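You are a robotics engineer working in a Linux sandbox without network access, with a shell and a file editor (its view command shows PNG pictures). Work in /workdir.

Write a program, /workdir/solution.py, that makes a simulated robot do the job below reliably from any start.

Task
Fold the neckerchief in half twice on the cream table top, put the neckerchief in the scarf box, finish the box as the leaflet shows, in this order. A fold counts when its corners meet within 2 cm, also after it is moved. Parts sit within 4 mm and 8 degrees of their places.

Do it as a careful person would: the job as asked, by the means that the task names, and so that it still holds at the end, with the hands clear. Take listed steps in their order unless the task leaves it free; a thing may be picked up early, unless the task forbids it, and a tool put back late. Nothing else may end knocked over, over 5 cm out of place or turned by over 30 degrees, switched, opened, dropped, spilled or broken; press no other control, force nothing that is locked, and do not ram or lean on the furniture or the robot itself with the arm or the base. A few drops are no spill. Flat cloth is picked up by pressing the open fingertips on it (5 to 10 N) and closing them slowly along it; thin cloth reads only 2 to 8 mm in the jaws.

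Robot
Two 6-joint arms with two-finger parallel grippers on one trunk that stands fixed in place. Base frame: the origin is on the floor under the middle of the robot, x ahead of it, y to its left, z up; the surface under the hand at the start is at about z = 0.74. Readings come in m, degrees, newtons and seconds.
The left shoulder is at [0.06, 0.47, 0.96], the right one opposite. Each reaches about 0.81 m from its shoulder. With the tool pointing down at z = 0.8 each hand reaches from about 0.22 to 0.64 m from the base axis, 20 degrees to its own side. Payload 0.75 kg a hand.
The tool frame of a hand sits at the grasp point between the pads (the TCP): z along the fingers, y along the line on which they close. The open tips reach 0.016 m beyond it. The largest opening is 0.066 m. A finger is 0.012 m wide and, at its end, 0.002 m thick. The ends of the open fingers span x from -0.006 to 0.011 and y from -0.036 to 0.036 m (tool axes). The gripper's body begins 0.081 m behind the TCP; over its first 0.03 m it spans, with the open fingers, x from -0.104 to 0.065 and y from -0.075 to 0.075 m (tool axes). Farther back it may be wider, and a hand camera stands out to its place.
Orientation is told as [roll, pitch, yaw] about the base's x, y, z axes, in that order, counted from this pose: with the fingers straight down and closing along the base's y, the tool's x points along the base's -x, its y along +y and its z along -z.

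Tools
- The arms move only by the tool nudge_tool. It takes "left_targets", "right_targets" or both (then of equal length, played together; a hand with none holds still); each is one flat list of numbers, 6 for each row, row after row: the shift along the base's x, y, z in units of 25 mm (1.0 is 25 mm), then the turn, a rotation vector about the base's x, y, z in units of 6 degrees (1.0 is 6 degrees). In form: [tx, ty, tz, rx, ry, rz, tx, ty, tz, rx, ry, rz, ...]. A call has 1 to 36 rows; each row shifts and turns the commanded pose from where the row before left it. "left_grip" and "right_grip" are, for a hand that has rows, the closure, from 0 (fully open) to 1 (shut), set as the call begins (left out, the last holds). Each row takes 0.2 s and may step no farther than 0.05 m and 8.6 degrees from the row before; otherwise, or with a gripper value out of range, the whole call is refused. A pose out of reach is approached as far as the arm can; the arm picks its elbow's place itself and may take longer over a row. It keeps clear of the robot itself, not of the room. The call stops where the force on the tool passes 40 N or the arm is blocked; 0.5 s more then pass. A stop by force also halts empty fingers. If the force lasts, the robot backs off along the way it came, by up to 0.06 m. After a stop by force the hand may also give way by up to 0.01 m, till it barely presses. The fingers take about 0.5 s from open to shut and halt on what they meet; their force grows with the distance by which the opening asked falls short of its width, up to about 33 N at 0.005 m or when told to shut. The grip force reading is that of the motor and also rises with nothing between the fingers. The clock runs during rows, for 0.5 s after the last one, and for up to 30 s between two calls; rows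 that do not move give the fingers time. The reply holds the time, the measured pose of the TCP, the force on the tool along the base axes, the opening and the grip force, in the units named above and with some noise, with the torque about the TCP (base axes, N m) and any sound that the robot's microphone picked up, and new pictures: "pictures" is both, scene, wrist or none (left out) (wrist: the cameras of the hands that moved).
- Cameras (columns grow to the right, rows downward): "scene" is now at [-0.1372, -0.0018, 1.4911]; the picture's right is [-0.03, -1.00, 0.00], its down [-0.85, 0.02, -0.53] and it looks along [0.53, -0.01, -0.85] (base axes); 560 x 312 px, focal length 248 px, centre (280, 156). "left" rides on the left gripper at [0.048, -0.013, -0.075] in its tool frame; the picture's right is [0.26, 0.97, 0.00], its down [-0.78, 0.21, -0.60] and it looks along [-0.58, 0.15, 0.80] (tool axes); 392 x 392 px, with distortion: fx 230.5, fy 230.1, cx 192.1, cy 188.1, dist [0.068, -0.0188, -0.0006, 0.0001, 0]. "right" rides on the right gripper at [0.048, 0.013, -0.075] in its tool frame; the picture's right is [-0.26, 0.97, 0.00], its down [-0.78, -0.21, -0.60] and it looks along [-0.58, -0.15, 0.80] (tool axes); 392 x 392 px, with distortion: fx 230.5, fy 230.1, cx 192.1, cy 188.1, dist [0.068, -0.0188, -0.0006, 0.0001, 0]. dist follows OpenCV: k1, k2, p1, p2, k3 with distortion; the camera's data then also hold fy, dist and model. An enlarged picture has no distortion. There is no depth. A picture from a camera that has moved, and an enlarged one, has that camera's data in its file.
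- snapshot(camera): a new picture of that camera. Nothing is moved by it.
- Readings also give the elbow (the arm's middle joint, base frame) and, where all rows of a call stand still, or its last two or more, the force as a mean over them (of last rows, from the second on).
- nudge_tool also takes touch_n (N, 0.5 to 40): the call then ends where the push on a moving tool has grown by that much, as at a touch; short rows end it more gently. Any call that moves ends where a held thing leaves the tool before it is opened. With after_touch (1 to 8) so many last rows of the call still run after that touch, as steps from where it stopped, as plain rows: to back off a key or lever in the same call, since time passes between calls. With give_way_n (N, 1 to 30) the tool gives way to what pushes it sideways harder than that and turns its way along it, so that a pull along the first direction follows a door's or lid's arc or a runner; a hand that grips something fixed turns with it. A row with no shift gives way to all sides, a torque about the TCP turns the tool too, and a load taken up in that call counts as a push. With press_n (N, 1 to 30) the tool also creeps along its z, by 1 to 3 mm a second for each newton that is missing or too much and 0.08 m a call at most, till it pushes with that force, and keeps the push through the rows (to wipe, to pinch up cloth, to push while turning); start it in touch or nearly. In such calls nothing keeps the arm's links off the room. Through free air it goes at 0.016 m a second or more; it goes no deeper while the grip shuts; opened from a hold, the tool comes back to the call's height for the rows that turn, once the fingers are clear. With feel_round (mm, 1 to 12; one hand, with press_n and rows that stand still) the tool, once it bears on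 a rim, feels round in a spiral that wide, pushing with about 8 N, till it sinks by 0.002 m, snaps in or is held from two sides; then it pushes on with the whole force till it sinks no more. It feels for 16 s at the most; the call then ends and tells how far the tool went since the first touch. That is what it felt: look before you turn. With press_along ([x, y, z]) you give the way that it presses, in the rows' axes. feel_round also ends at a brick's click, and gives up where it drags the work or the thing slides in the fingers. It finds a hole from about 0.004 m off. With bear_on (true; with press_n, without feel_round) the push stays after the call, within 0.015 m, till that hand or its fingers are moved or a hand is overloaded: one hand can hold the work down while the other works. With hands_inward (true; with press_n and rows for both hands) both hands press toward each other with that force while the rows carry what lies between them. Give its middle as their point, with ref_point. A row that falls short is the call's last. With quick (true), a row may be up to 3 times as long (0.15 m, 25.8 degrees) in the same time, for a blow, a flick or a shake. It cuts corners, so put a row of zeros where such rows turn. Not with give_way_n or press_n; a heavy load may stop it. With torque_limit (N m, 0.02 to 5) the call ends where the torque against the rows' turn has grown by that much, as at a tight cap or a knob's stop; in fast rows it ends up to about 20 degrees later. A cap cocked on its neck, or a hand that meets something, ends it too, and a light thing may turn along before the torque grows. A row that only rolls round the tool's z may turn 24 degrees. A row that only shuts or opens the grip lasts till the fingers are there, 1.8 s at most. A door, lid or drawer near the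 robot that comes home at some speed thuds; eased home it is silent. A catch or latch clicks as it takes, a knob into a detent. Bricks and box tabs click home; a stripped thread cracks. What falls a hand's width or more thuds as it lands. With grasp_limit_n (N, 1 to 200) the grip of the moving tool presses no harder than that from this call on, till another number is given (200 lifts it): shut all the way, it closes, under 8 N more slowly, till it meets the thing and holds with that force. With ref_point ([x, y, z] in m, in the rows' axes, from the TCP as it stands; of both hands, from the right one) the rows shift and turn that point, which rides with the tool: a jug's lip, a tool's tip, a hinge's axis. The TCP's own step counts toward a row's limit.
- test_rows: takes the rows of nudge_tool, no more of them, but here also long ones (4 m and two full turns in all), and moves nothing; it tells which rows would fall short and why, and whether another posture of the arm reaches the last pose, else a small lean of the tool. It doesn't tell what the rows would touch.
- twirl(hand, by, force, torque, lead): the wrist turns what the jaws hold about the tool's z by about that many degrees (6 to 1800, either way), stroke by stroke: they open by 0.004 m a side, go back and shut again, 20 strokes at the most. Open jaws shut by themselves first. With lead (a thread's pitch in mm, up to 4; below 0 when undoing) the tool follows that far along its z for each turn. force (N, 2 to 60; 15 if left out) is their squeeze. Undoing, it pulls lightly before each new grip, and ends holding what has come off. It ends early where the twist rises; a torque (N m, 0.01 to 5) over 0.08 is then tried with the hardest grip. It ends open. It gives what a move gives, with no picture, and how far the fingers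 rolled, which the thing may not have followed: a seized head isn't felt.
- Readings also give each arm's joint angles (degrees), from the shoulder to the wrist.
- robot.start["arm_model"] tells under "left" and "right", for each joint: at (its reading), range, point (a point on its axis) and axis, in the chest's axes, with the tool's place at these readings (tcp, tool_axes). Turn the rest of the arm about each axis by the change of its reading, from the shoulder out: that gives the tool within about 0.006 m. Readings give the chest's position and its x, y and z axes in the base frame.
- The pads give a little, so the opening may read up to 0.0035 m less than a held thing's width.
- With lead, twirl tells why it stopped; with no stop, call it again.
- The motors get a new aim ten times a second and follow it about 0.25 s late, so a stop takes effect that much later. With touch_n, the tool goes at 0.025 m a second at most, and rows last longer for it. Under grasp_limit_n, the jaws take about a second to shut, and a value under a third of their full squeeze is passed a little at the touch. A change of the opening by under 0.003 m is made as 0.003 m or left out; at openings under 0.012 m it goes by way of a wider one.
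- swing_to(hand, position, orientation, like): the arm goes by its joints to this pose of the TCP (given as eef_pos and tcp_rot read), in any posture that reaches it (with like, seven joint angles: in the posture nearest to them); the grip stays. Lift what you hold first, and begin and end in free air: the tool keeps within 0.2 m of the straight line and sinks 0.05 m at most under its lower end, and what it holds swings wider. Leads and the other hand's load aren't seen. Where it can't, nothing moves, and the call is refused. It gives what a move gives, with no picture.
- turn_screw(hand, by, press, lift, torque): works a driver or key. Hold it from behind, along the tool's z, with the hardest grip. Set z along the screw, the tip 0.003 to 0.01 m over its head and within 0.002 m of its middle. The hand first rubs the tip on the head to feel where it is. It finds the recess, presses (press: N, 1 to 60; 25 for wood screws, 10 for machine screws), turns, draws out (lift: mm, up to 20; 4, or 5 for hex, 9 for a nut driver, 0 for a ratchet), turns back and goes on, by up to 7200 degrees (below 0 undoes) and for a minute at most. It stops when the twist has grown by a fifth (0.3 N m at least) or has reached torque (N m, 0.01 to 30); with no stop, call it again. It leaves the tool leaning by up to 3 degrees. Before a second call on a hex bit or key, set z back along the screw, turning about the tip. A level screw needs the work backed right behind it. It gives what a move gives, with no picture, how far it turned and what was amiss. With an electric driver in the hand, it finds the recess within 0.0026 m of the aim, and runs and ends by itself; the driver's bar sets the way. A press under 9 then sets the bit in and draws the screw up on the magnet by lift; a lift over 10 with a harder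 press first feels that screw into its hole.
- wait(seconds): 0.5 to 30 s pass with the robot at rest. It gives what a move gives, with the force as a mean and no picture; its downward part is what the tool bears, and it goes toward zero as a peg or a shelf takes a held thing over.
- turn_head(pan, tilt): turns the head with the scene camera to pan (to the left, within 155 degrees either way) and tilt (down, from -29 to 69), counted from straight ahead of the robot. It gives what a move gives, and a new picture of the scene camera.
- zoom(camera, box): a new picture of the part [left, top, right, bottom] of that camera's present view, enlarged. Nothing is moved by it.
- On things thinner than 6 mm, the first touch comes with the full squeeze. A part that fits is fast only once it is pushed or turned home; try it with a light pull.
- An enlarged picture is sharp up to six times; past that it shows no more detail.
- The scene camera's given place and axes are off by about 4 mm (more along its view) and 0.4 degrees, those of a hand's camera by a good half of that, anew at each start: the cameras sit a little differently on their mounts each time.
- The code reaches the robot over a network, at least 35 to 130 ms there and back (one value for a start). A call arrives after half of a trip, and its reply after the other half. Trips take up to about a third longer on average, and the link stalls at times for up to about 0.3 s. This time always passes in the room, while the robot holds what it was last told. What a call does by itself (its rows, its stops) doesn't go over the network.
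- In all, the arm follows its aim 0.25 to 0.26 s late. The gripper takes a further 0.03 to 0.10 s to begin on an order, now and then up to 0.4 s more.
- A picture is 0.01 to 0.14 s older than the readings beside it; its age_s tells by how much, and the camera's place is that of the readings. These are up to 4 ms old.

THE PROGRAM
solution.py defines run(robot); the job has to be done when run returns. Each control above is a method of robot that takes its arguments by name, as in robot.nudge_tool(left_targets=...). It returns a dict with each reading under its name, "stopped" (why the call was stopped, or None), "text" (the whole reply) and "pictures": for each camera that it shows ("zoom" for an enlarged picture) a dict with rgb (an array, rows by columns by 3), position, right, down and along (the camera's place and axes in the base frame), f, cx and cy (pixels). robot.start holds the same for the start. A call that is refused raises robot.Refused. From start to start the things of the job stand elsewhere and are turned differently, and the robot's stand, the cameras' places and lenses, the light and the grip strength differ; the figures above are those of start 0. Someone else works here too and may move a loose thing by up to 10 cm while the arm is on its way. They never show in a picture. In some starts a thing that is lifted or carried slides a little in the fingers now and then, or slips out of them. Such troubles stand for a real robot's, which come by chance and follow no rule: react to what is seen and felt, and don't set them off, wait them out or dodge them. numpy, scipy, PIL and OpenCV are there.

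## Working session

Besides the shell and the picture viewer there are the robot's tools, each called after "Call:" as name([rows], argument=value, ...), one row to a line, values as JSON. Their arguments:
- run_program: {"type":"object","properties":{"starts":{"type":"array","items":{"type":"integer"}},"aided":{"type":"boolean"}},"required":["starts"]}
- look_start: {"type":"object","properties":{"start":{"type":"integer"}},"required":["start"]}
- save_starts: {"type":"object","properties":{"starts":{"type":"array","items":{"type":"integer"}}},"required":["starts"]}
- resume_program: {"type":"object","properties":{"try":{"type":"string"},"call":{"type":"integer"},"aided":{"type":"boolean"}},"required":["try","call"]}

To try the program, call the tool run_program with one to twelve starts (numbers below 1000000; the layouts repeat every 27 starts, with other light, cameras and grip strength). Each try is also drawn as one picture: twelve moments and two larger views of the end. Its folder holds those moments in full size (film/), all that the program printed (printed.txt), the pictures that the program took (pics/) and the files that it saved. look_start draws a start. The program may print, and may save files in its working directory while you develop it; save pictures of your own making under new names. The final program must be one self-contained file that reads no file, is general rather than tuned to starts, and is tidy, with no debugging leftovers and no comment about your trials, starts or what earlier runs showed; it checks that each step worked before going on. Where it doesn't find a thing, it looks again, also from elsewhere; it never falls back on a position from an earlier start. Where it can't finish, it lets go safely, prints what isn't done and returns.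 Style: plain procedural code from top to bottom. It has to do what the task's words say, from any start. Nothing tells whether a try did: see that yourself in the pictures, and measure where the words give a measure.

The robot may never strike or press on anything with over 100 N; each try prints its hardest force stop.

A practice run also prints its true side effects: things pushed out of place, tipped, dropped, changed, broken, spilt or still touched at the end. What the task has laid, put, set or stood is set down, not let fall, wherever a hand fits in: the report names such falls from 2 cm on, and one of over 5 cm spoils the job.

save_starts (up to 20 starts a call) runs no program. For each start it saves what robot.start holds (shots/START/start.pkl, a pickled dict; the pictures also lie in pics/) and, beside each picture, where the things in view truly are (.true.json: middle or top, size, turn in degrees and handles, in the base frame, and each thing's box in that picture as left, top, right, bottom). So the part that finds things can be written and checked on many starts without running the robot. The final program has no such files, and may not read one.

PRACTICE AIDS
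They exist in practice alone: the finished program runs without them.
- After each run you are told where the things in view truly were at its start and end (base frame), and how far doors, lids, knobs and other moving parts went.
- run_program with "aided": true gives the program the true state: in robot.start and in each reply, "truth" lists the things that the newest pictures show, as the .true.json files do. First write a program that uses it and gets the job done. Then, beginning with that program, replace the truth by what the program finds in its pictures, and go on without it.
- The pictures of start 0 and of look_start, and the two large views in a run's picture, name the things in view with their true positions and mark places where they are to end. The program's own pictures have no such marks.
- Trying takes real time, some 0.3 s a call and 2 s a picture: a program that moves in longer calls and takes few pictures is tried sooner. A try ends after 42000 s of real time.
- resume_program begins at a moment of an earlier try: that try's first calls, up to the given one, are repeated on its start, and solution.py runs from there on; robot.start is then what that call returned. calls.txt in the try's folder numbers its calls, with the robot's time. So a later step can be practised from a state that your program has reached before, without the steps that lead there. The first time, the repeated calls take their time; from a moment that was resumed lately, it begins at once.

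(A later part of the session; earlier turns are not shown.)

```bash
cd /workdir && cat dev/p7b_fold.py
```

```text
# ---------------------------------------------------------------- folding

MIDDLE_HOLD = np.array([CLOTH / 2, 0.014])
MIDDLE_PATCHES = [patch((CLOTH / 2 - half, CLOTH / 2 + half), (0.006, depth)) for half, depth in ((0.06, 0.15), (0.09, 0.18), (0.045, 0.21))]


def ahead():
    """How much farther off than usual the table begins."""
    return max(W["near"] - 0.222, 0.0)


def edge_middle(plan, edge):
    """The sheet at the middle of an edge, set along it by the dots and by the stripe's length from the corners."""
    sheet, stripe = edge[3, 0], 0.0172
    middle = on_sheet(sheet, (CLOTH / 2, stripe))
    fits = [fit_print(plan, sheet, uv) for uv in MIDDLE_PATCHES]
    shifts = [0.0] + [(on_sheet(fit, (CLOTH / 2, stripe)) - middle) @ sheet[1] for fit, miss in fits if miss < 0.15]
    for first, way in ((0, 1), (6, -1)):
        if all((i, 0) in edge for i in range(first, 3, way)):
            points = [on_sheet(edge[i, 0], (NODES[i] - way * (NODES[0] - stripe) * (i == first), stripe)) for i in range(first, 3 + way, way)]
            shifts.append(way * (CLOTH / 2 - stripe - sum(map(dist, points, points[1:]))))
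    note("middle", np.array(shifts) * 1000)
    return np.vstack([sheet[0] + np.median(shifts) * sheet[1], sheet[1:]])


def pinch_pair(plan, spots, exact=True):
    """Both hands pinch their spots (xy, yaw, lean), after a close look."""
    hover(spots)
    seen = {hand: close_look(hand, plan, spot[0]) for hand, spot in spots.items()}
    return all(xy is not None for xy in seen.values()) and pinch({hand: (seen[hand], *spots[hand][1:]) for hand in spots}, 0.0, exact)


def middle_spots(plan, edges):
    """Pinches (xy, yaw, lean) for both hands at the middles of two opposite edges; None if there are none."""
    choices = []
    for pair in zip(edges, edges[2:] + edges[:2]):
        if all((3, 0) in edge for edge in pair) and pair[0][3, 0][2] @ heading(-90) > 0.6:
            sheets = {hand: edge_middle(plan, edge) for hand, edge in zip(HANDS, pair)}
            spots, total = {}, 0
            for hand, sheet in sheets.items():
                xy = on_sheet(sheet, MIDDLE_HOLD)
                cost, yaw, lean = pinch_choice(hand, xy, sheet[1], bearing(sheet[2]))
                spots[hand], total = (xy, yaw, lean), total + cost
            choices.append((total, spots))
    cost, spots = min(choices, key=lambda choice: choice[0], default=(np.inf, None))
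    return spots if cost < 4 else None


def bar_poses(grips, x, y, height, line, rolls, toes=(0, 0)):
    """The hands' poses at the ends of a fold that runs from the right hand to the left one in the direction `line`.

    grips: each hand's distance from the fold's middle and its yaw from `line`.
    rolls: the hands' turns about the fold; toes: their leans toward its middle.
    """
    poses = {}
    for hand, roll, toe in zip(HANDS, np.broadcast_to(rolls, 2), toes):
        half, yaw = grips[hand]
        point = above(np.array([x, y]) + SIDE[hand] * half * heading(line), height)
        R = turn(np.append(-np.radians(roll) * heading(line), 0)) @ tool_pose(point, line + yaw, -SIDE[hand] * toe, line)[:3, :3]
        poses[hand] = frame(point - TIP * R[:, 2], R)
    return poses


def fold_pose(xy, height, line, roll, toe):
    """The right hand's pose on a fold that it holds alone."""
    return bar_poses(dict.fromkeys(HANDS, (0.0, 180)), *xy, height, line, roll, (0, toe))["right"]


def carry_bar(grips, path, step=0.03, **options):
    """Takes the fold through (x, y, height, line, rolls, toes); tells whether it has got there and is still held."""
    poses = [bar_poses(grips, *point) for point in path]
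    glide({hand: [both[hand] for both in poses] for hand in HANDS}, step, **options)
    note("bar", [((pose(hand) - poses[-1][hand])[:3, 3] * 1000).round() for hand in HANDS], [opening(hand) for hand in HANDS])
    return holds_cloth(*HANDS) and all(gap(pose(hand), poses[-1][hand])[0] < 0.04 for hand in HANDS)


def lay_bar(grips, path):
    """Lets the cloth hang still at the path's first point, then lays it down briskly, so that its hems do not tuck under."""
    return carry_bar(grips, path[:1], rest=8) and carry_bar(grips, path[1:], 0.145, swivel=22.0, quick=True, rest=1)


def leave_fold(*hands):
    still(hands, 3, dict.fromkeys(hands, 0.02))
    glide({hand: [shifted(pose(hand), -0.03 * pose(hand)[:3, 2]), shifted(pose(hand), -0.05 * pose(hand)[:3, 2] + 0.04 * UP)]
           for hand in hands}, step=0.012)


# The x, the height and the rolls of the hands. The more a hand is rolled, the farther the lower layer juts out on its side.
FIRST_LAY = [(0.59, 0.185, (93, 98)), (0.51, 0.165, (97, 105)), (0.435, 0.13, (92, 97)), (0.393, 0.09, (76, 78)),
             (0.373, 0.055, (59, 60)), (0.361, 0.03, (46, 46)), (0.355, 0.016, (36, 36))]


def first_fold(plan, spots):
    """Lifts the cloth by the middles of two edges, so that it hangs double, and lays it down toward the robot."""
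    if not pinch_pair(plan, spots):
        return False
    left, right = (spots[hand][0] for hand in HANDS)
    middle, line = (left + right) / 2, wrap(bearing(left - right) - 90) + 90
    grips = {hand: (0.182, 180 * round((yaw - line) / 180)) for hand, (_, yaw, _) in spots.items()}
    low, high = free_lane(0.23)
    out, y = ahead(), max(np.clip(high, -0.075, -0.045), low - 0.025)
    lay = [(x + out, y, height, 90, rolls, (-5, -5)) for x, height, rolls in FIRST_LAY]
    up = [(*middle, 0.12, line, 0), (*middle, 0.24, line, 10), (0.48 + out, y, 0.25, 90, 24), (0.55 + out, y, 0.24, 90, 70), lay[0]]
    if not (carry_bar(grips, up) and lay_bar(grips, lay)):
        return False
    carry_bar(grips, [(0.32 + out, y, 0.014, 90, 18), (0.262 + out, y, 0.014, 90, 0)], 0.015)
    meet("laidA")
    leave_fold(*HANDS)
    return True


def cloth_ends(plan, start, way):
    """How far the cloth goes on from a point in this way."""
    steps = np.arange(0, 0.25, 0.001)
    inside = plan_sample(plan, cloth_outline(plan)[1], start + steps[:, None] * unit(way))
    return float(steps[np.argmax(np.r_[inside[:-1], 0] < 0.5)])


def lower_edge(hand, xy, way):
    """How far from xy the cloth ends in this way, between the hand's fingers."""
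    plan, steps = cloth_plan(hand_view(hand), xy - 0.06, xy + 0.06, cell=0.001), np.arange(-0.02, 0.03, 0.0005)
    points = xy + steps[:, None, None] * way + np.linspace(-0.018, 0.018, 37)[:, None] * [-way[1], way[0]]
    return float(steps[plan_sample(plan, plan["red"], points).mean(1) > 0.5].max(initial=steps[0]))


FIRM = 0.00195                              # jaws that read less have only the very hem, and not evenly


def pinch_step(plan, rim, out):
    """The right hand pinches both layers at their open edge. On two free layers it would take only the upper one.

    So the leaning tips stand on the strip by which the lower layer juts out, and its ridge lifts the upper one into the pads.
    """
    yaw, aim = bearing(out), 0.006
    lean = next((lean for lean in (42, 38, 34, 30) if reaches("right", tool_pose(above(rim + out * 0.02, 0.0), yaw, lean))), 46)
    hover({"right": (rim, yaw, lean)})
    xy = close_look("right", plan, rim)
    if xy is None:
        return False
    for _ in range(3):
        press_on({"right": (xy + aim * out + 0.0033 * heading(yaw - 90), yaw, lean)}, 0.005)    # pressing, the arm creeps outward
        tip, seen = apply(pose("right"), [0.0095, 0, TIP])[:2], close_look("right", plan, rim, 0.05)
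        xy = xy if seen is None else xy + out * ((seen - xy) @ out)
        beyond, room = (tip - xy) @ out, lower_edge("right", tip, out)
        dump("step", (hand_view("right"), xy, out))
        note("step", (beyond + room) * 1000, np.array([beyond, room]) * 1000)
        if room > -0.0007 and -0.003 < beyond < 0.006:
            gather(["right"])
            if opening("right") < FIRM:
                still(["right"], 8, {"right": PINCH_SPAN}, **PRESS)
                return False
            return True
        aim += np.clip(min(0.001 - beyond, room - 0.0015), -0.005, 0.005)
    return False


SECOND_LAY = [(0.605, 0.212, 76), (0.49, 0.172, 70), (0.39, 0.077, 52), (0.34, 0.032, 38), (0.32, 0.018, 30)]
TRAIL = 0.14                                # the square swings round behind a hand like a trailer of this length


def middle_dot(xy):
    """The white dot on the cloth's middle line that the left hand's picture shows about xy; None if there is none."""
    plan = cloth_plan(hand_view("left"), xy - 0.03, xy + 0.03, 0.008, 0.0005)
    _, _, sizes, middles = cv2.connectedComponentsWithStats((plan["ink"] > 0.45).astype(np.uint8))
    dots = [plan["low"] + middle[::-1] * plan["cell"] for middle, area in zip(middles[1:], sizes[1:, 4]) if 150 < area < 1000]
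    return min((dot for dot in dots if dist(dot, xy) < 0.02), key=lambda dot: dist(dot, xy), default=None)


def second_fold(plan, rim, spine, out):
    """Lifts the doubled cloth by the middles of its open edge and of its fold, and lays it down again."""
    if not pinch_step(plan, rim, out):
        return False
    yaw, aside = bearing(out), 41 + 250 * rim[1]
    glide({"right": [fold_pose(tips("right")[:2], 0.016, yaw + 180, aside, 8)]}, step=0.01, rest=1)
    xy = spine + out * ((tips("right")[:2] - spine) @ out - (CLOTH / 2 - 0.012))
    lean = next((lean for lean in (0, 4) if reaches("left", tool_pose(above(xy, 0.0), yaw, lean))), 8)
    hover({"left": (xy, yaw, lean)}, 0.1)
    dump("close_left", (hand_view("left"), plan["view"], xy))
    note("spine", lower_edge("left", xy, -out) * 1000)
    xy -= out * np.clip(lower_edge("left", xy, -out) - 0.009, -0.012, 0.008)     # fingers that reach over the fold take both layers
    dot = middle_dot(xy + 0.019 * out)
    note("DOT", None if dot is None else np.array([(dot - xy) @ out, (dot - xy) @ heading(yaw + 90)]) * 1000)
    xy = xy if dot is None else dot - 0.0185 * out + 0.002 * heading(yaw + 90)
    press_on({"left": (xy - 0.003 * heading(outward("left", xy)), yaw, lean)}, 0.002)
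    dump("spine", (hand_view("left"), xy, out))
    gather(["left"])
    length = dist(tips("left")[:2], tips("right")[:2])
    note("length", length)
    mark("heldB")
    grips = dict.fromkeys(HANDS, (length / 2 - 0.0025, 180))
    if not (holds_cloth(*HANDS) and turn_bar(grips, aside) and lay_bar(grips, second_lay())):
        return False
    meet("laidB")
    mark("laidB")
    leave_square()
    return True


def second_lay():
    y = min(max(free_lane(0.305)[0], 0.0), free_lane(0.135)[1])
    return [(x + ahead(), y, height, 93, roll, (12, 12)) for x, height, roll in SECOND_LAY]


def turn_bar(grips, aside):
    """Lifts a fold that runs away from the robot and turns it crosswise. The right wrist can follow only if it is bent over."""
    middle = (tips("left") + tips("right"))[:2] / 2
    lift(HANDS, 0.04)
    if not carry_bar(grips, [(*(middle + [0.005, 0.01]), 0.13, 180, (-5, aside + 10), (4, 8)),
                             (*(middle + [0.02, 0.025]), 0.22, 170, (0, aside + 15), (5, 10)), (0.42, 0.0, 0.24, 140, (40, 60), (14, 10))]):
        return False
    cross_wrist("right", -16)
    x, y, _, *grip = second_lay()[0]
    return carry_bar(grips, [(0.48, y / 2, 0.245, 100, 68, (14, 8)), (x, y, 0.235, *grip)])


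def leave_square():
    """Lets go of the square. The left hand first draws it round by its closed corner, till the last fold faces the box."""
    leave_fold("right")
    park("right")
    meet("right off")
    xy, trailing, path = tips("left")[:2], -42.0, []
    twist = yaw_of("left") - trailing
    glide({"left": [tool_pose(above(xy, 0.02), trailing + twist)]}, swivel=3.5)
    while trailing < 53:
        xy = xy - 0.012 * heading(trailing + 78)
        trailing += np.degrees(0.012 / TRAIL)
        path.append((*xy, 0.02, trailing + twist))
    haul({"left": path})
    leave_fold("left")


SCOOP_SPAN = 0.036


def scoop_pose(xy, way, lean):
    """The pose in which the lower fingertip stands on the table at xy and points this way."""
    T = tool_pose(above(xy, 0.0), way - 90, lean, way)
    return shifted(T, (SCOOP_SPAN / 2 + 0.002) * T[:3, 1] * np.sign(T[2, 1]) + 0.002 * UP)


def scoop(target, inward):
    """The right hand slides one finger under the cloth as far as `target`, about in the direction `inward`, and shuts."""
    blocks = blocks_but("cloth")
    for lean, way in ((lean, inward + by) for lean in (45, 40, 35, 30) for by in (0, -10, 10, -20, 20, -30, 30)):
        over = tool_pose(above(target - 0.02 * heading(way), 0.1), way - 90, 20, way)
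        start, end = scoop_pose(target - 0.044 * heading(way), way, lean), scoop_pose(target, way, lean)
        if (way - outward("right", target) > 22 and clearance(gripper_points(start, SCOOP_SPAN), blocks) > 0.011
                and reaches("right", over) and reaches("right", over, shifted(start, UP * 0.06), start, end, margin=-0.1)):
            break
    else:
        raise Trouble("the folded neckerchief cannot be reached")
    swing({"right": over}, grips={"right": SCOOP_SPAN}, quick=True)
    come_down({"right": start}, SCOOP_SPAN)
    still(["right"], 6, press_n=3, press_along=[0, 0, -1])
    note("scoop", target, inward, way, lean, (pose("right") - start)[:3, 3] * 1000)
    peek("scoop", ["right"])
    step = np.r_[(end - pose("right"))[:2, 3] / 16, 0, 0, 0, 0]
    nudge({"right": [step] * 16 + [np.zeros(6)] * 2}, press_n=3, press_along=[0, 0, -1])
    note("slid", (pose("right") - end)[:3, 3] * 1000)
    peek("slid", ["right"])
    still(["right"], 10, {"right": 0}, press_n=3, press_along=[0, 0, -1], grasp_limit_n=8)
    note("scooped", opening("right"))
    if opening("right") > JAMMED:
        still(["right"], 2, {"right": SCOOP_SPAN})
        glide({"right": [shifted(start, UP * 0.006)]}, step=0.008)
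        return False
    lift(["right"], 0.02)
    note("raised", opening("right"))
    return holds_cloth("right")


BOX_WAY = [(0.04, 0.1), (0.04, -0.045), (-0.088, -0.072)]       # this and the next are in the box's frame
COMPARTMENT, COMPARTMENT_HALF, BOX_FLOOR = np.array([-0.029, 0.0]), 0.123, 0.004


def overhang(plan, corner, way, across):
    """How far lower layers jut out in this way at a corner of the upper one."""
    outline = plan["low"] + cloth_outline(plan)[0] * plan["cell"] - corner
    outline = outline[(abs(outline @ unit(across)) < 0.03) & (outline @ unit(way) > -0.03)]
    return float(np.percentile(outline @ unit(way), 90)) if len(outline) else np.inf


def corner_height(corner, along, inward):
    """How far the square's open corner stands up from the edge that runs `along` from it.

    The right hand's camera looks across the cloth from low down, so that it has that edge against the table.
    """
    way, xy = bearing(-inward) + 7, corner + 0.09 * unit(along) + 0.17 * unit(inward)
    swing({"right": tool_pose(above(xy, 0.12), way, 30)}, grips={"right": JAWS}, quick=True)
    glide({"right": [tool_pose(above(xy, 0.072), way, 55)]}, swivel=4.0, rest=2, pictures="wrist")
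    view, steps, heights = hand_view("right"), np.arange(-0.01, 0.12, 0.002), np.arange(0, 0.06, 0.0005)
    points = np.array([above(corner + step * unit(along), -0.01) for step in steps])[:, None] + heights[:, None] * UP
    tops = (heights * (sample((cloth_red(view) & (colour(view)[2] > -0.9)).astype(np.float32), project(view, points)) > 0.5)).max(1)
    dump("low", (view, corner, along, inward))
    note("LOW", np.array([tops[steps < 0.025].max() - np.percentile(tops[steps > 0.04], 25)]) * 1000)
    park("right")
    return tops[steps < 0.025].max() - np.percentile(tops[steps > 0.04], 25)


PATIENCE = 4700                             # seconds after which no more folding is begun


def allowed(at_first, at_last):
    """A limit that keeps a margin while there is time to fold anew."""
    return np.interp(W["reply"]["time_s"] / PATIENCE, (0.5, 0.9), (at_first, at_last))


def corners_meet(juts, curl=0.0):
    """Whether the corners are close enough, when lower layers jut out so far opposite the first and the last fold, and the
    upper corner stands so high."""
    return max(np.linalg.norm(np.r_[np.maximum(np.add(juts, (0.008, 0.002)), 0), 0.6 * curl]), curl + 0.0045) < allowed(0.0165, 0.021)


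def share_covered(plan):
    return cloth_outline(plan)[1].sum() * (plan["cell"] / CLOTH) ** 2


def square_in_box():
    """Of a cloth that lies well folded at the box: the shift that would centre it, and its turn from the walls. Otherwise None."""
    view = look_at(carton_corners("box", W["box"]), 0.02)
    plan = cloth_plan(view, W["box"][:2] - [0.2, 0.2], W["box"][:2] + [0.16, 0.22], BOX_FLOOR + 0.003)
    dump("boxed", view)
    sheets = flat_part(plan, [sheet for sheet, _ in find_corners(plan, 0.5)])
    if (0, 0) not in sheets or len(sheets) < 3 or share_covered(plan) > 0.32:
        return None
    corner, u, v = sheets[0, 0]
    juts = overhang(plan, corner, -u, v), overhang(plan, corner, -v, u)
    sheet = sheets.get((1, 1), sheets[0, 0])
    shift = apply(flat_frame(W["box"]), [*COMPARTMENT, 0])[:2] - on_sheet(sheet, (CLOTH / 4, CLOTH / 4))
    turned = wrap(bearing(sheet[1] + sheet[2]) - 45 - W["box"][2], 90)
    note("IN BOX", np.array(juts) * 1000, len(sheets), share_covered(plan), shift * 1000, turned)
    creased = (print_misses(plan, sheets[0, 0], patch((0.004, 0.03), (0.004, 0.03)), 0.002) ** 2).sum() > 0.2
    return (shift, turned) if corners_meet(juts) and not creased else None


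def draw_into_box(trailing):
    """The right hand draws the square, whose middle lies in the direction `trailing` from it, over the box's wall.

    It never pushes the cloth, and the last stretch, across the compartment, turns the square in line with the walls.
    """
    box, xy = flat_frame(W["box"]), tips("right")[:2]
    twist, path = yaw_of("right") - trailing, []
    goals = apply(box, np.c_[BOX_WAY, np.zeros(len(BOX_WAY))])[:, :2]
    for goal in goals:
        while dist(xy, goal) > 0.008 and len(path) < 120:
            turned = np.clip(wrap(bearing(xy - goal) - trailing), -75, 75)
            xy = xy - 0.01 * heading(trailing + turned)
            trailing += np.degrees(0.01 / TRAIL * np.sin(np.radians(turned)))
            to_wall = apply(np.linalg.inv(box), [*xy, 0])[1] - SHAPES["box"][0][1]
            height = min(np.interp(to_wall, (0.03, 0.13), (0.075, 0.03)), np.interp(dist(xy, goals[-1]), (0, 0.15), (0.028, 0.075)))
            yaw = np.clip(trailing + twist, *outward("right", xy) + np.array([-155, 155]))
            path.append((*xy, height, yaw))
    path = leaning_poses("right", path[1::2] + path[-1:])
    note("draw", len(path), trailing)
    for part in (path[:1], path[1:]):
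        glide({"right": part}, step=0.021, rest=1)
        if not holds_cloth("right") or gap(pose("right"), part[-1])[0] > 0.03:
            return False
    square = square_in_box()
    shift = 0.01 * unit(goals[-1] - goals[-2]) if square is None else square[0]
    xy = np.clip(apply(np.linalg.inv(box), [*(tips("right")[:2] + shift), 0])[:2], (-0.115, -0.098), (0.0, 0.0))
    glide({"right": [tool_pose(above(apply(box, [*xy, 0]), 0.022), yaw)]}, step=0.01, rest=1)
    still(["right"], 3, {"right": 0.02})
    lift(["right"], 0.08)
    return True
```

```bash
cd /workdir && cat dev/p1_core.py
```

```text
"""Folds the neckerchief twice, packs it and five small gifts into the scarf box, and puts the lid on.

All lengths are in metres in the base frame and all angles in degrees, joint angles (radians) apart.
"""
import cv2
import numpy as np
from scipy.ndimage import map_coordinates
from scipy.optimize import least_squares
from scipy.spatial import ConvexHull
from scipy.spatial.transform import Rotation

HANDS = ("left", "right")
SIDE = {"left": 1, "right": -1}
OTHER = {"left": "right", "right": "left"}
JOINTS = [0, 1, 3, 4, 5, 6]                 # the third of the seven readings is no joint
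UP = np.array([0.0, 0.0, 1.0])
FINGERS_DOWN = np.diag([-1.0, 1.0, -1.0])
TIP = 0.016                                 # fingertips beyond the TCP
JAWS = 0.066                                # widest opening

W = {}                                      # the robot, its last reply and all that has been measured


class Trouble(Exception):
    """A step that cannot be finished."""


# ---------------------------------------------------------------- geometry

def unit(v):
    v = np.asarray(v, float)
    return v / max(np.linalg.norm(v), 1e-12)


def dist(a, b):
    return float(np.linalg.norm(np.asarray(a, float) - np.asarray(b, float)))


def wrap(angle, period=360.0):
    return (angle + period / 2) % period - period / 2


def heading(angle):
    return np.array([np.cos(np.radians(angle)), np.sin(np.radians(angle))])


def bearing(v):
    return float(np.degrees(np.arctan2(v[1], v[0])))


def turn(rotvec):
    return cv2.Rodrigues(np.asarray(rotvec, float))[0]


def turn_of(matrix):
    return Rotation.from_matrix(matrix).as_rotvec()


def frame(position, rotation=None):
    T = np.eye(4)
    T[:3, 3] = position
    if rotation is not None:
        T[:3, :3] = rotation
    return T


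def apply(T, points):
    return np.asarray(points, float) @ T[:3, :3].T + T[:3, 3]


def shifted(T, by):
    return frame(T[:3, 3] + by, T[:3, :3])


def above(xy, height):
    """The point that lies `height` over the table at xy."""
    return np.array([xy[0], xy[1], W["table"] + height])


def flat_frame(place, height=0.0):
    """The frame of a thing that lies level at place = (x, y, yaw)."""
    return frame(above(place, height), turn(UP * np.radians(place[2])))


def tool_pose(point, yaw, lean=0.0, toward=None, depth=TIP):
    """The TCP pose that has the point `depth` along the fingers at `point`.

    The jaws close across the direction `yaw`; the fingers lean by `lean` toward the direction `toward`.
    """
    axis = np.append(heading((yaw if toward is None else toward) - 90), 0)
    R = turn(axis * np.radians(lean)) @ turn(UP * np.radians(yaw)) @ FINGERS_DOWN
    return frame(np.asarray(point, float) - depth * R[:, 2], R)


def between(A, B, t):
    R = turn(t * turn_of(B[:3, :3] @ A[:3, :3].T)) @ A[:3, :3]
    return frame(A[:3, 3] * (1 - t) + B[:3, 3] * t, R)


def gap(A, B):
    """The distance and the angle between two poses."""
    return dist(A[:3, 3], B[:3, 3]), float(np.degrees(np.linalg.norm(turn_of(B[:3, :3] @ A[:3, :3].T))))


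# ---------------------------------------------------------------- the arms

def load_arms(start):
    chest = np.array(start["chest position"])
    for hand in HANDS:
        model = start["arm_model"][hand]
        W[hand] = {
            "at": np.radians(model["at"])[JOINTS],
            "range": np.radians(model["range"])[JOINTS],
            "axes": np.array([unit(model["axis"][j]) for j in JOINTS]),
            "points": np.array(model["point"])[JOINTS] + chest,
            "tool": frame(model["tcp"] + chest, Rotation.from_matrix(np.array(model["tool_axes"]).T).as_matrix()),
            "offsets": np.zeros(6),         # true joint angles minus their readings
            "base": np.eye(4),              # true place of the whole arm, from its given one
            "mount": np.eye(4),             # true place of the hand's camera, from its given one
        }


def chain(hand, q):
    """The tool pose at the joint angles q, with each joint's axis and a point on it."""
    arm, T, axes, points = W[hand], np.eye(4), [], []
    for axis, point, angle in zip(arm["axes"], arm["points"], q - arm["at"]):
        axes.append(T[:3, :3] @ axis)
        points.append(apply(T, point))
        R = turn(axis * angle)
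        T = T @ frame(point - R @ point, R)
    return T @ arm["tool"], np.array(axes), np.array(points)


def shoulder(hand):
    return W[hand]["points"][1]


def outward(hand, point):
    """The direction from the hand's shoulder to a point."""
    return bearing(np.asarray(point)[:2] - shoulder(hand)[:2])


def solve_arm(hand, goal, seed=None, margin=3.0):
    """True joint angles, elbow up, that give the pose; None if the arm cannot take it."""
    goal, (_, top, elbow, _, wrist, _) = np.linalg.inv(W[hand]["base"]) @ goal, W[hand]["points"]
    if dist(goal[:3, 3] - 0.2 * goal[:3, 2], top) > dist(top, elbow) + dist(elbow, wrist):
        return None
    if seed is None:
        waist = np.radians(outward(hand, goal[:3, 3] - 0.2 * goal[:3, 2])) * W[hand]["axes"][0][2]
        q = np.array([waist, 0.3, 1.4, 0.0, 1.2, 0.0])
        T, axes, _ = chain(hand, q)
        x = turn(np.cross(goal[:3, 2], T[:3, 2])) @ goal[:3, 0]
        q[5] = np.arctan2(np.cross(T[:3, 0], x) @ axes[5], T[:3, 0] @ x)
    else:
        q = np.array(seed)
    for _ in range(40):
        T, axes, points = chain(hand, q)
        error = np.r_[goal[:3, 3] - T[:3, 3], 0.2 * turn_of(goal[:3, :3] @ T[:3, :3].T)]
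        if np.linalg.norm(error) < 2e-5:
            break
        J = np.vstack([np.cross(axes, T[:3, 3] - points).T, 0.2 * axes.T])
        step = np.linalg.solve(J.T @ J + 1e-5 * np.eye(6), J.T @ error)
        q += step * min(1.0, 0.3 / np.abs(step).max())
    else:
        return None
    if seed is None:
        q[5] = wrap(q[5], 2 * np.pi)
    low, high = W[hand]["range"].T
    room = np.radians(margin)
    if (q < low + room).any() or (q > high - room).any():
        return None
    if q[2] < np.radians(20) + room or q[2] > np.radians(155):
        return None                         # stretched or folded up
    if margin >= 0 and (q[4] < np.radians(12) or abs(q[3]) > np.radians(100)):
        return None                         # close to a wrist flip
    return q


def reaches(hand, *poses, margin=3.0):
    """Whether the arm can pass through these poses, one after the other."""
    q = None
    for T in poses:
        q = solve_arm(hand, T, q, margin)
        if q is None:
            return False
    return True


def read_joints(hand, reply=None):
    return np.radians((reply or W["reply"])[hand + "_joint angles"])[JOINTS]


def read_pose(hand, reply=None):
    reply = reply or W["reply"]
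    R = Rotation.from_euler("xyz", reply[hand + "_tcp_rot"], degrees=True).as_matrix()
    return frame(reply[hand + "_eef_pos"], R @ FINGERS_DOWN)


def correction(hand, q, errors):
    """What takes a pose as read at the joint readings q to the true one."""
    return errors["base"] @ chain(hand, q + errors["offsets"])[0] @ np.linalg.inv(chain(hand, q)[0])


def pose(hand):
    """The true pose of the TCP."""
    return correction(hand, read_joints(hand), W[hand]) @ read_pose(hand)


def tips(hand):
    return apply(pose(hand), [0, 0, TIP])


def yaw_of(hand):
    """The yaw that the hand has once its lean is taken out, within half a turn of the way from its shoulder."""
    R = pose(hand)[:3, :3]
    R = turn(unit(np.cross(R[:, 2], -UP)) * np.arccos(np.clip(-R[2, 2], -1, 1))) @ R
    out = outward(hand, tips(hand))
    return out + wrap(bearing(-R[:, 0]) - out)


def opening(hand):
    return W["reply"][hand + "_grip_width"]


# ---------------------------------------------------------------- moving

def nudge(rows, grips=None, **options):
    """One call of nudge_tool. rows: for each hand (n, 6) steps in metres and radians; grips: openings."""
    longest = np.array([[1.995], [1.43]]) * (3 if options.get("quick") else 1)
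    for hand, steps in rows.items():
        steps = np.reshape(steps, (-1, 2, 3)) / [[0.025], [np.radians(6)]]
        options[hand + "_targets"] = (steps / np.maximum(np.linalg.norm(steps, axis=2, keepdims=True) / longest, 1)).ravel().tolist()
    for hand, width in (grips or {}).items():
        options[hand + "_grip"] = float(np.clip(1 - width / JAWS, 0, 1))
    W["reply"] = W["robot"].nudge_tool(**options)
    return W["reply"]


def still(hands, count=1, grips=None, **options):
    return nudge({hand: np.zeros((count, 6)) for hand in hands}, grips, **options)


def play(postures, rest=0, grips=None, **options):
    """Takes the arms through true joint angles, one set a row, and then rests for some rows."""
    rows = {}
    for hand, path in postures.items():
        poses = [chain(hand, q - W[hand]["offsets"])[0] for q in path]
        poses.insert(0, chain(hand, read_joints(hand))[0])
        poses[0][:3, 3] = read_pose(hand)[:3, 3]
        rows[hand] = [np.r_[B[:3, 3] - A[:3, 3], turn_of(B[:3, :3] @ A[:3, :3].T)] for A, B in zip(poses, poses[1:])]
        rows[hand] += [np.zeros(6)] * rest
    count = len(next(iter(rows.values())))
    calls = -(-count // 36)
    for k, part in enumerate(np.array_split(np.arange(count), calls)):
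        chosen = {key: value for key, value in options.items() if key != "pictures" or k == calls - 1}
        reply = nudge({hand: [steps[i] for i in part] for hand, steps in rows.items()}, grips, **chosen)
        if reply["stopped"]:
            break
    return reply


def posture(hand):
    return read_joints(hand) + W[hand]["offsets"]


def glide(paths, step=0.03, swivel=7.0, **options):
    """Moves each hand along straight lines through its list of poses; the hands keep time."""
    now = {hand: pose(hand) for hand in paths}
    postures = {hand: [posture(hand)] for hand in paths}
    for goals in zip(*paths.values()):
        gaps = [gap(now[hand], goal) for hand, goal in zip(paths, goals)]
        count = int(np.ceil(max(max(d / step, a / swivel, 0.01) for d, a in gaps)))
        for hand, goal in zip(paths, goals):
            for i in range(1, count + 1):
                q = solve_arm(hand, between(now[hand], goal, i / count), postures[hand][-1], margin=-3.0)
                if q is None:
                    raise Trouble(f"the {hand} arm cannot follow its path")
                postures[hand].append(q)
            now[hand] = goal
    return play({hand: path[1:] for hand, path in postures.items()}, **options)


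def swing(goals, step=0.04, **options):
    """Moves the hands by their joints to these poses, never lower on the way than at the lower end."""
    ends = {}
    for hand, goal in goals.items():
        ends[hand] = solve_arm(hand, goal, margin=0.0)
        if ends[hand] is None:
            raise Trouble(f"the {hand} arm cannot reach {np.round(goal[:3, 3], 2)}")
    t = np.linspace(0, 1, 25)[:, None]
    count = 1
    for hand, end in ends.items():
        poses = [chain(hand, q)[0] for q in posture(hand) * (1 - t) + end * t]
        pace = max(max(d / step, a / 7.5) for d, a in map(gap, poses, poses[1:]))
        count = max(count, int(np.ceil(pace * (12 if options.get("quick") else 24))))
    postures = {}
    for hand, end in ends.items():
        t = np.linspace(0, 1, count + 1)[1:, None]
        floor = min(pose(hand)[2, 3], goals[hand][2, 3])
        postures[hand] = []
        for q in posture(hand) * (1 - t) + end * t:
            T = W[hand]["base"] @ chain(hand, q)[0]
            raised = solve_arm(hand, shifted(T, UP * (floor - T[2, 3])), q, -3.0) if T[2, 3] < floor else None
            postures[hand].append(q if raised is None else raised)
    return play(postures, **options)


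def cross_wrist(hand, pitch):
    """Bends the wrist through its straight position to this angle, while the fingertips keep their place."""
    q = posture(hand)
    place = apply(chain(hand, q)[0], [0, 0, TIP]) + 0.01 * UP
    q[4] = np.radians(pitch)
    for _ in range(10):
        T, axes, points = chain(hand, q)
        tip = apply(T, [0, 0, TIP])
        q[:3] += np.linalg.solve(np.cross(axes[:3], tip - points[:3]).T, place - tip)
    q -= W[hand]["offsets"]
    T = chain(hand, q)[0]
    angles = Rotation.from_matrix(T[:3, :3] @ FINGERS_DOWN).as_euler("xyz", degrees=True)
    W["reply"] = W["robot"].swing_to(hand=hand, position=T[:3, 3].tolist(), orientation=angles.tolist(),
                                     like=np.insert(np.degrees(q), 2, 0).tolist())


def uncross_wrists(hands):
    for hand in hands:
        if posture(hand)[4] < 0:
            cross_wrist(hand, 25)


def settle(goals, within=0.002, tries=3, **options):
    """Corrects what sag and friction have left between the hands and their goals."""
    for _ in range(tries):
        off = [hand for hand in goals if gap(pose(hand), goals[hand])[0] > within]
        if not off:
            break
        glide({hand: [goals[hand]] for hand in off}, step=0.01, rest=1, **options)


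def rest_pose(hand):
    return tool_pose(shoulder(hand) + [0.24, 0.2 * SIDE[hand], 0.06], 0)


def park(*hands, **options):
    """Takes the hands up and out to the sides, where they hide nothing from the head camera."""
    hands = [hand for hand in hands if gap(pose(hand), rest_pose(hand))[0] > 0.03]
    low = {hand: [shifted(pose(hand), UP * (W["table"] + 0.13 - tips(hand)[2]))]
           for hand in hands if tips(hand)[2] < W["table"] + 0.11}
    low = {hand: path for hand, path in low.items() if reaches(hand, pose(hand), *path, margin=-3.0)}
    if low:
        glide(low)
    uncross_wrists(hands)
    if hands:
        swing({hand: rest_pose(hand) for hand in hands}, quick=True, **options)


# ---------------------------------------------------------------- the cameras

def given_frame(picture):
    axes = np.stack([picture["right"], picture["down"], picture["along"]], 1)
    return frame(picture["position"], Rotation.from_matrix(axes).as_matrix())


def view_of(picture, camera):
    """A picture together with the true place of its camera."""
    view = {"rgb": picture["rgb"], "camera": camera, "given": given_frame(picture), "dist": picture.get("dist"),
            "f": np.array([picture["f"], picture.get("fy", picture["f"])]),
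            "centre": np.array([picture["cx"], picture["cy"]])}
    if camera != "scene":
        view["q"] = read_joints(camera)
        view["tool"] = pose(camera)
        view["opening"] = opening(camera)
    view["T"] = camera_frame(view, W[camera])
    return view


def camera_frame(view, errors):
    T = view["given"] @ errors["mount"]
    return T if view["camera"] == "scene" else correction(view["camera"], view["q"], errors) @ T


def distort(view, xy):
    if view["dist"] is None:
        return xy
    k1, k2, p1, p2, k3 = view["dist"]
    x, y = xy[..., 0], xy[..., 1]
    r = np.minimum(x * x + y * y, 2.5)
    gain = 1 + k1 * r + k2 * r ** 2 + k3 * r ** 3
    return np.stack([x * gain + 2 * p1 * x * y + p2 * (r + 2 * x * x),
                     y * gain + p1 * (r + 2 * y * y) + 2 * p2 * x * y], -1)


def project(view, points, T=None):
    """Pixel coordinates of points; the middle of the first pixel is (0.5, 0.5)."""
    T = view["T"] if T is None else T
    local = (np.asarray(points, float) - T[:3, 3]) @ T[:3, :3]
    return distort(view, local[..., :2] / np.maximum(local[..., 2:], 1e-3)) * view["f"] + view["centre"]


def rays(view, pixels):
    seen = (np.asarray(pixels, float) - view["centre"]) / view["f"]
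    xy = seen.copy()
    for _ in range(6):
        xy += seen - distort(view, xy)
    return np.concatenate([xy, np.ones_like(xy[..., :1])], -1) @ view["T"][:3, :3].T


def on_level(view, pixels, height):
    """Where the rays through these pixels pass at `height` over the table."""
    way, eye = rays(view, pixels), view["T"][:3, 3]
    return eye + way * ((W["table"] + height - eye[2]) / np.minimum(way[..., 2:], -1e-3))


def sample(image, pixels):
    return map_coordinates(image, [pixels[..., 1] - 0.5, pixels[..., 0] - 0.5], order=1, mode="nearest")


def in_picture(view, pixels, border=1):
    rows, columns = view["rgb"].shape[:2]
    return ((pixels > border) & (pixels < np.array([columns, rows]) - border)).all(-1)


def look():
    W["overview"] = view_of(W["robot"].snapshot(camera="scene")["pictures"]["scene"], "scene")
    return W["overview"]


def look_at(points, border=0.02):
    """An enlarged picture from the head camera that shows these points and a border round them."""
    wide = W["overview"]
    points = np.atleast_2d(points)
    pixels = project(wide, np.vstack([points + d for d in np.vstack([np.eye(3), -np.eye(3)]) * border]))
    size = np.array(wide["rgb"].shape[1::-1])
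    half = size / 2 * np.clip((np.ptp(pixels, axis=0) / size).max(), 1 / 6, 0.9)
    middle = np.clip((pixels.min(0) + pixels.max(0)) / 2, half, size - half)
    box = np.round(np.r_[middle - half, middle + half]).astype(int).tolist()
    return view_of(W["robot"].zoom(camera="scene", box=box)["pictures"]["zoom"], "scene")


def hand_view(hand):
    """The picture that came with the last reply, or a new one."""
    pictures = W["reply"]["pictures"]
    return view_of((pictures if hand in pictures else W["robot"].snapshot(camera=hand)["pictures"])[hand], hand)


def plan_of(view, low, high, height, cell):
    """The picture redrawn from above at `height` over the table: rows go with x, columns with y."""
    x, y = np.meshgrid(np.arange(low[0], high[0], cell), np.arange(low[1], high[1], cell), indexing="ij")
    pixels = project(view, np.stack([x, y, np.full_like(x, W["table"] + height)], -1))
    where = (pixels - 0.5).astype(np.float32)
    return cv2.remap(view["rgb"], where[..., 0], where[..., 1], cv2.INTER_LINEAR), in_picture(view, pixels)


def learn_tint(view):
    """Notes the colour of the cream table top in this camera: colours are told relative to it."""
    rgb, seen = plan_of(view, (0.25, -0.6), (0.7, 0.6), 0.0, 0.005)
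    colours = rgb[seen].astype(float)
    light = colours[:, 1] > 0.7 * np.percentile(colours[:, 1], 90)
    W[view["camera"]]["tint"] = np.median(colours[light], 0)


def colour(view, rgb=None, blur=0.8):
    """Redness, blueness and lightness (logarithms; the table top has zero of each)."""
    rgb = cv2.GaussianBlur((view["rgb"] if rgb is None else rgb).astype(np.float32), (0, 0), blur)
    tint = W[view["camera"]]["tint"]
    r, g, b = np.moveaxis(np.log(rgb / tint + 0.04), -1, 0) - np.log(1.04)
    return r - g, b - g, np.maximum(np.maximum(r, g), b)


def navy(view, rgb=None):
    red, blue, light = colour(view, rgb)
    return (blue - red > 0.4) & (red < 0.05) & (blue > 0.25) & (light < -0.1)
```

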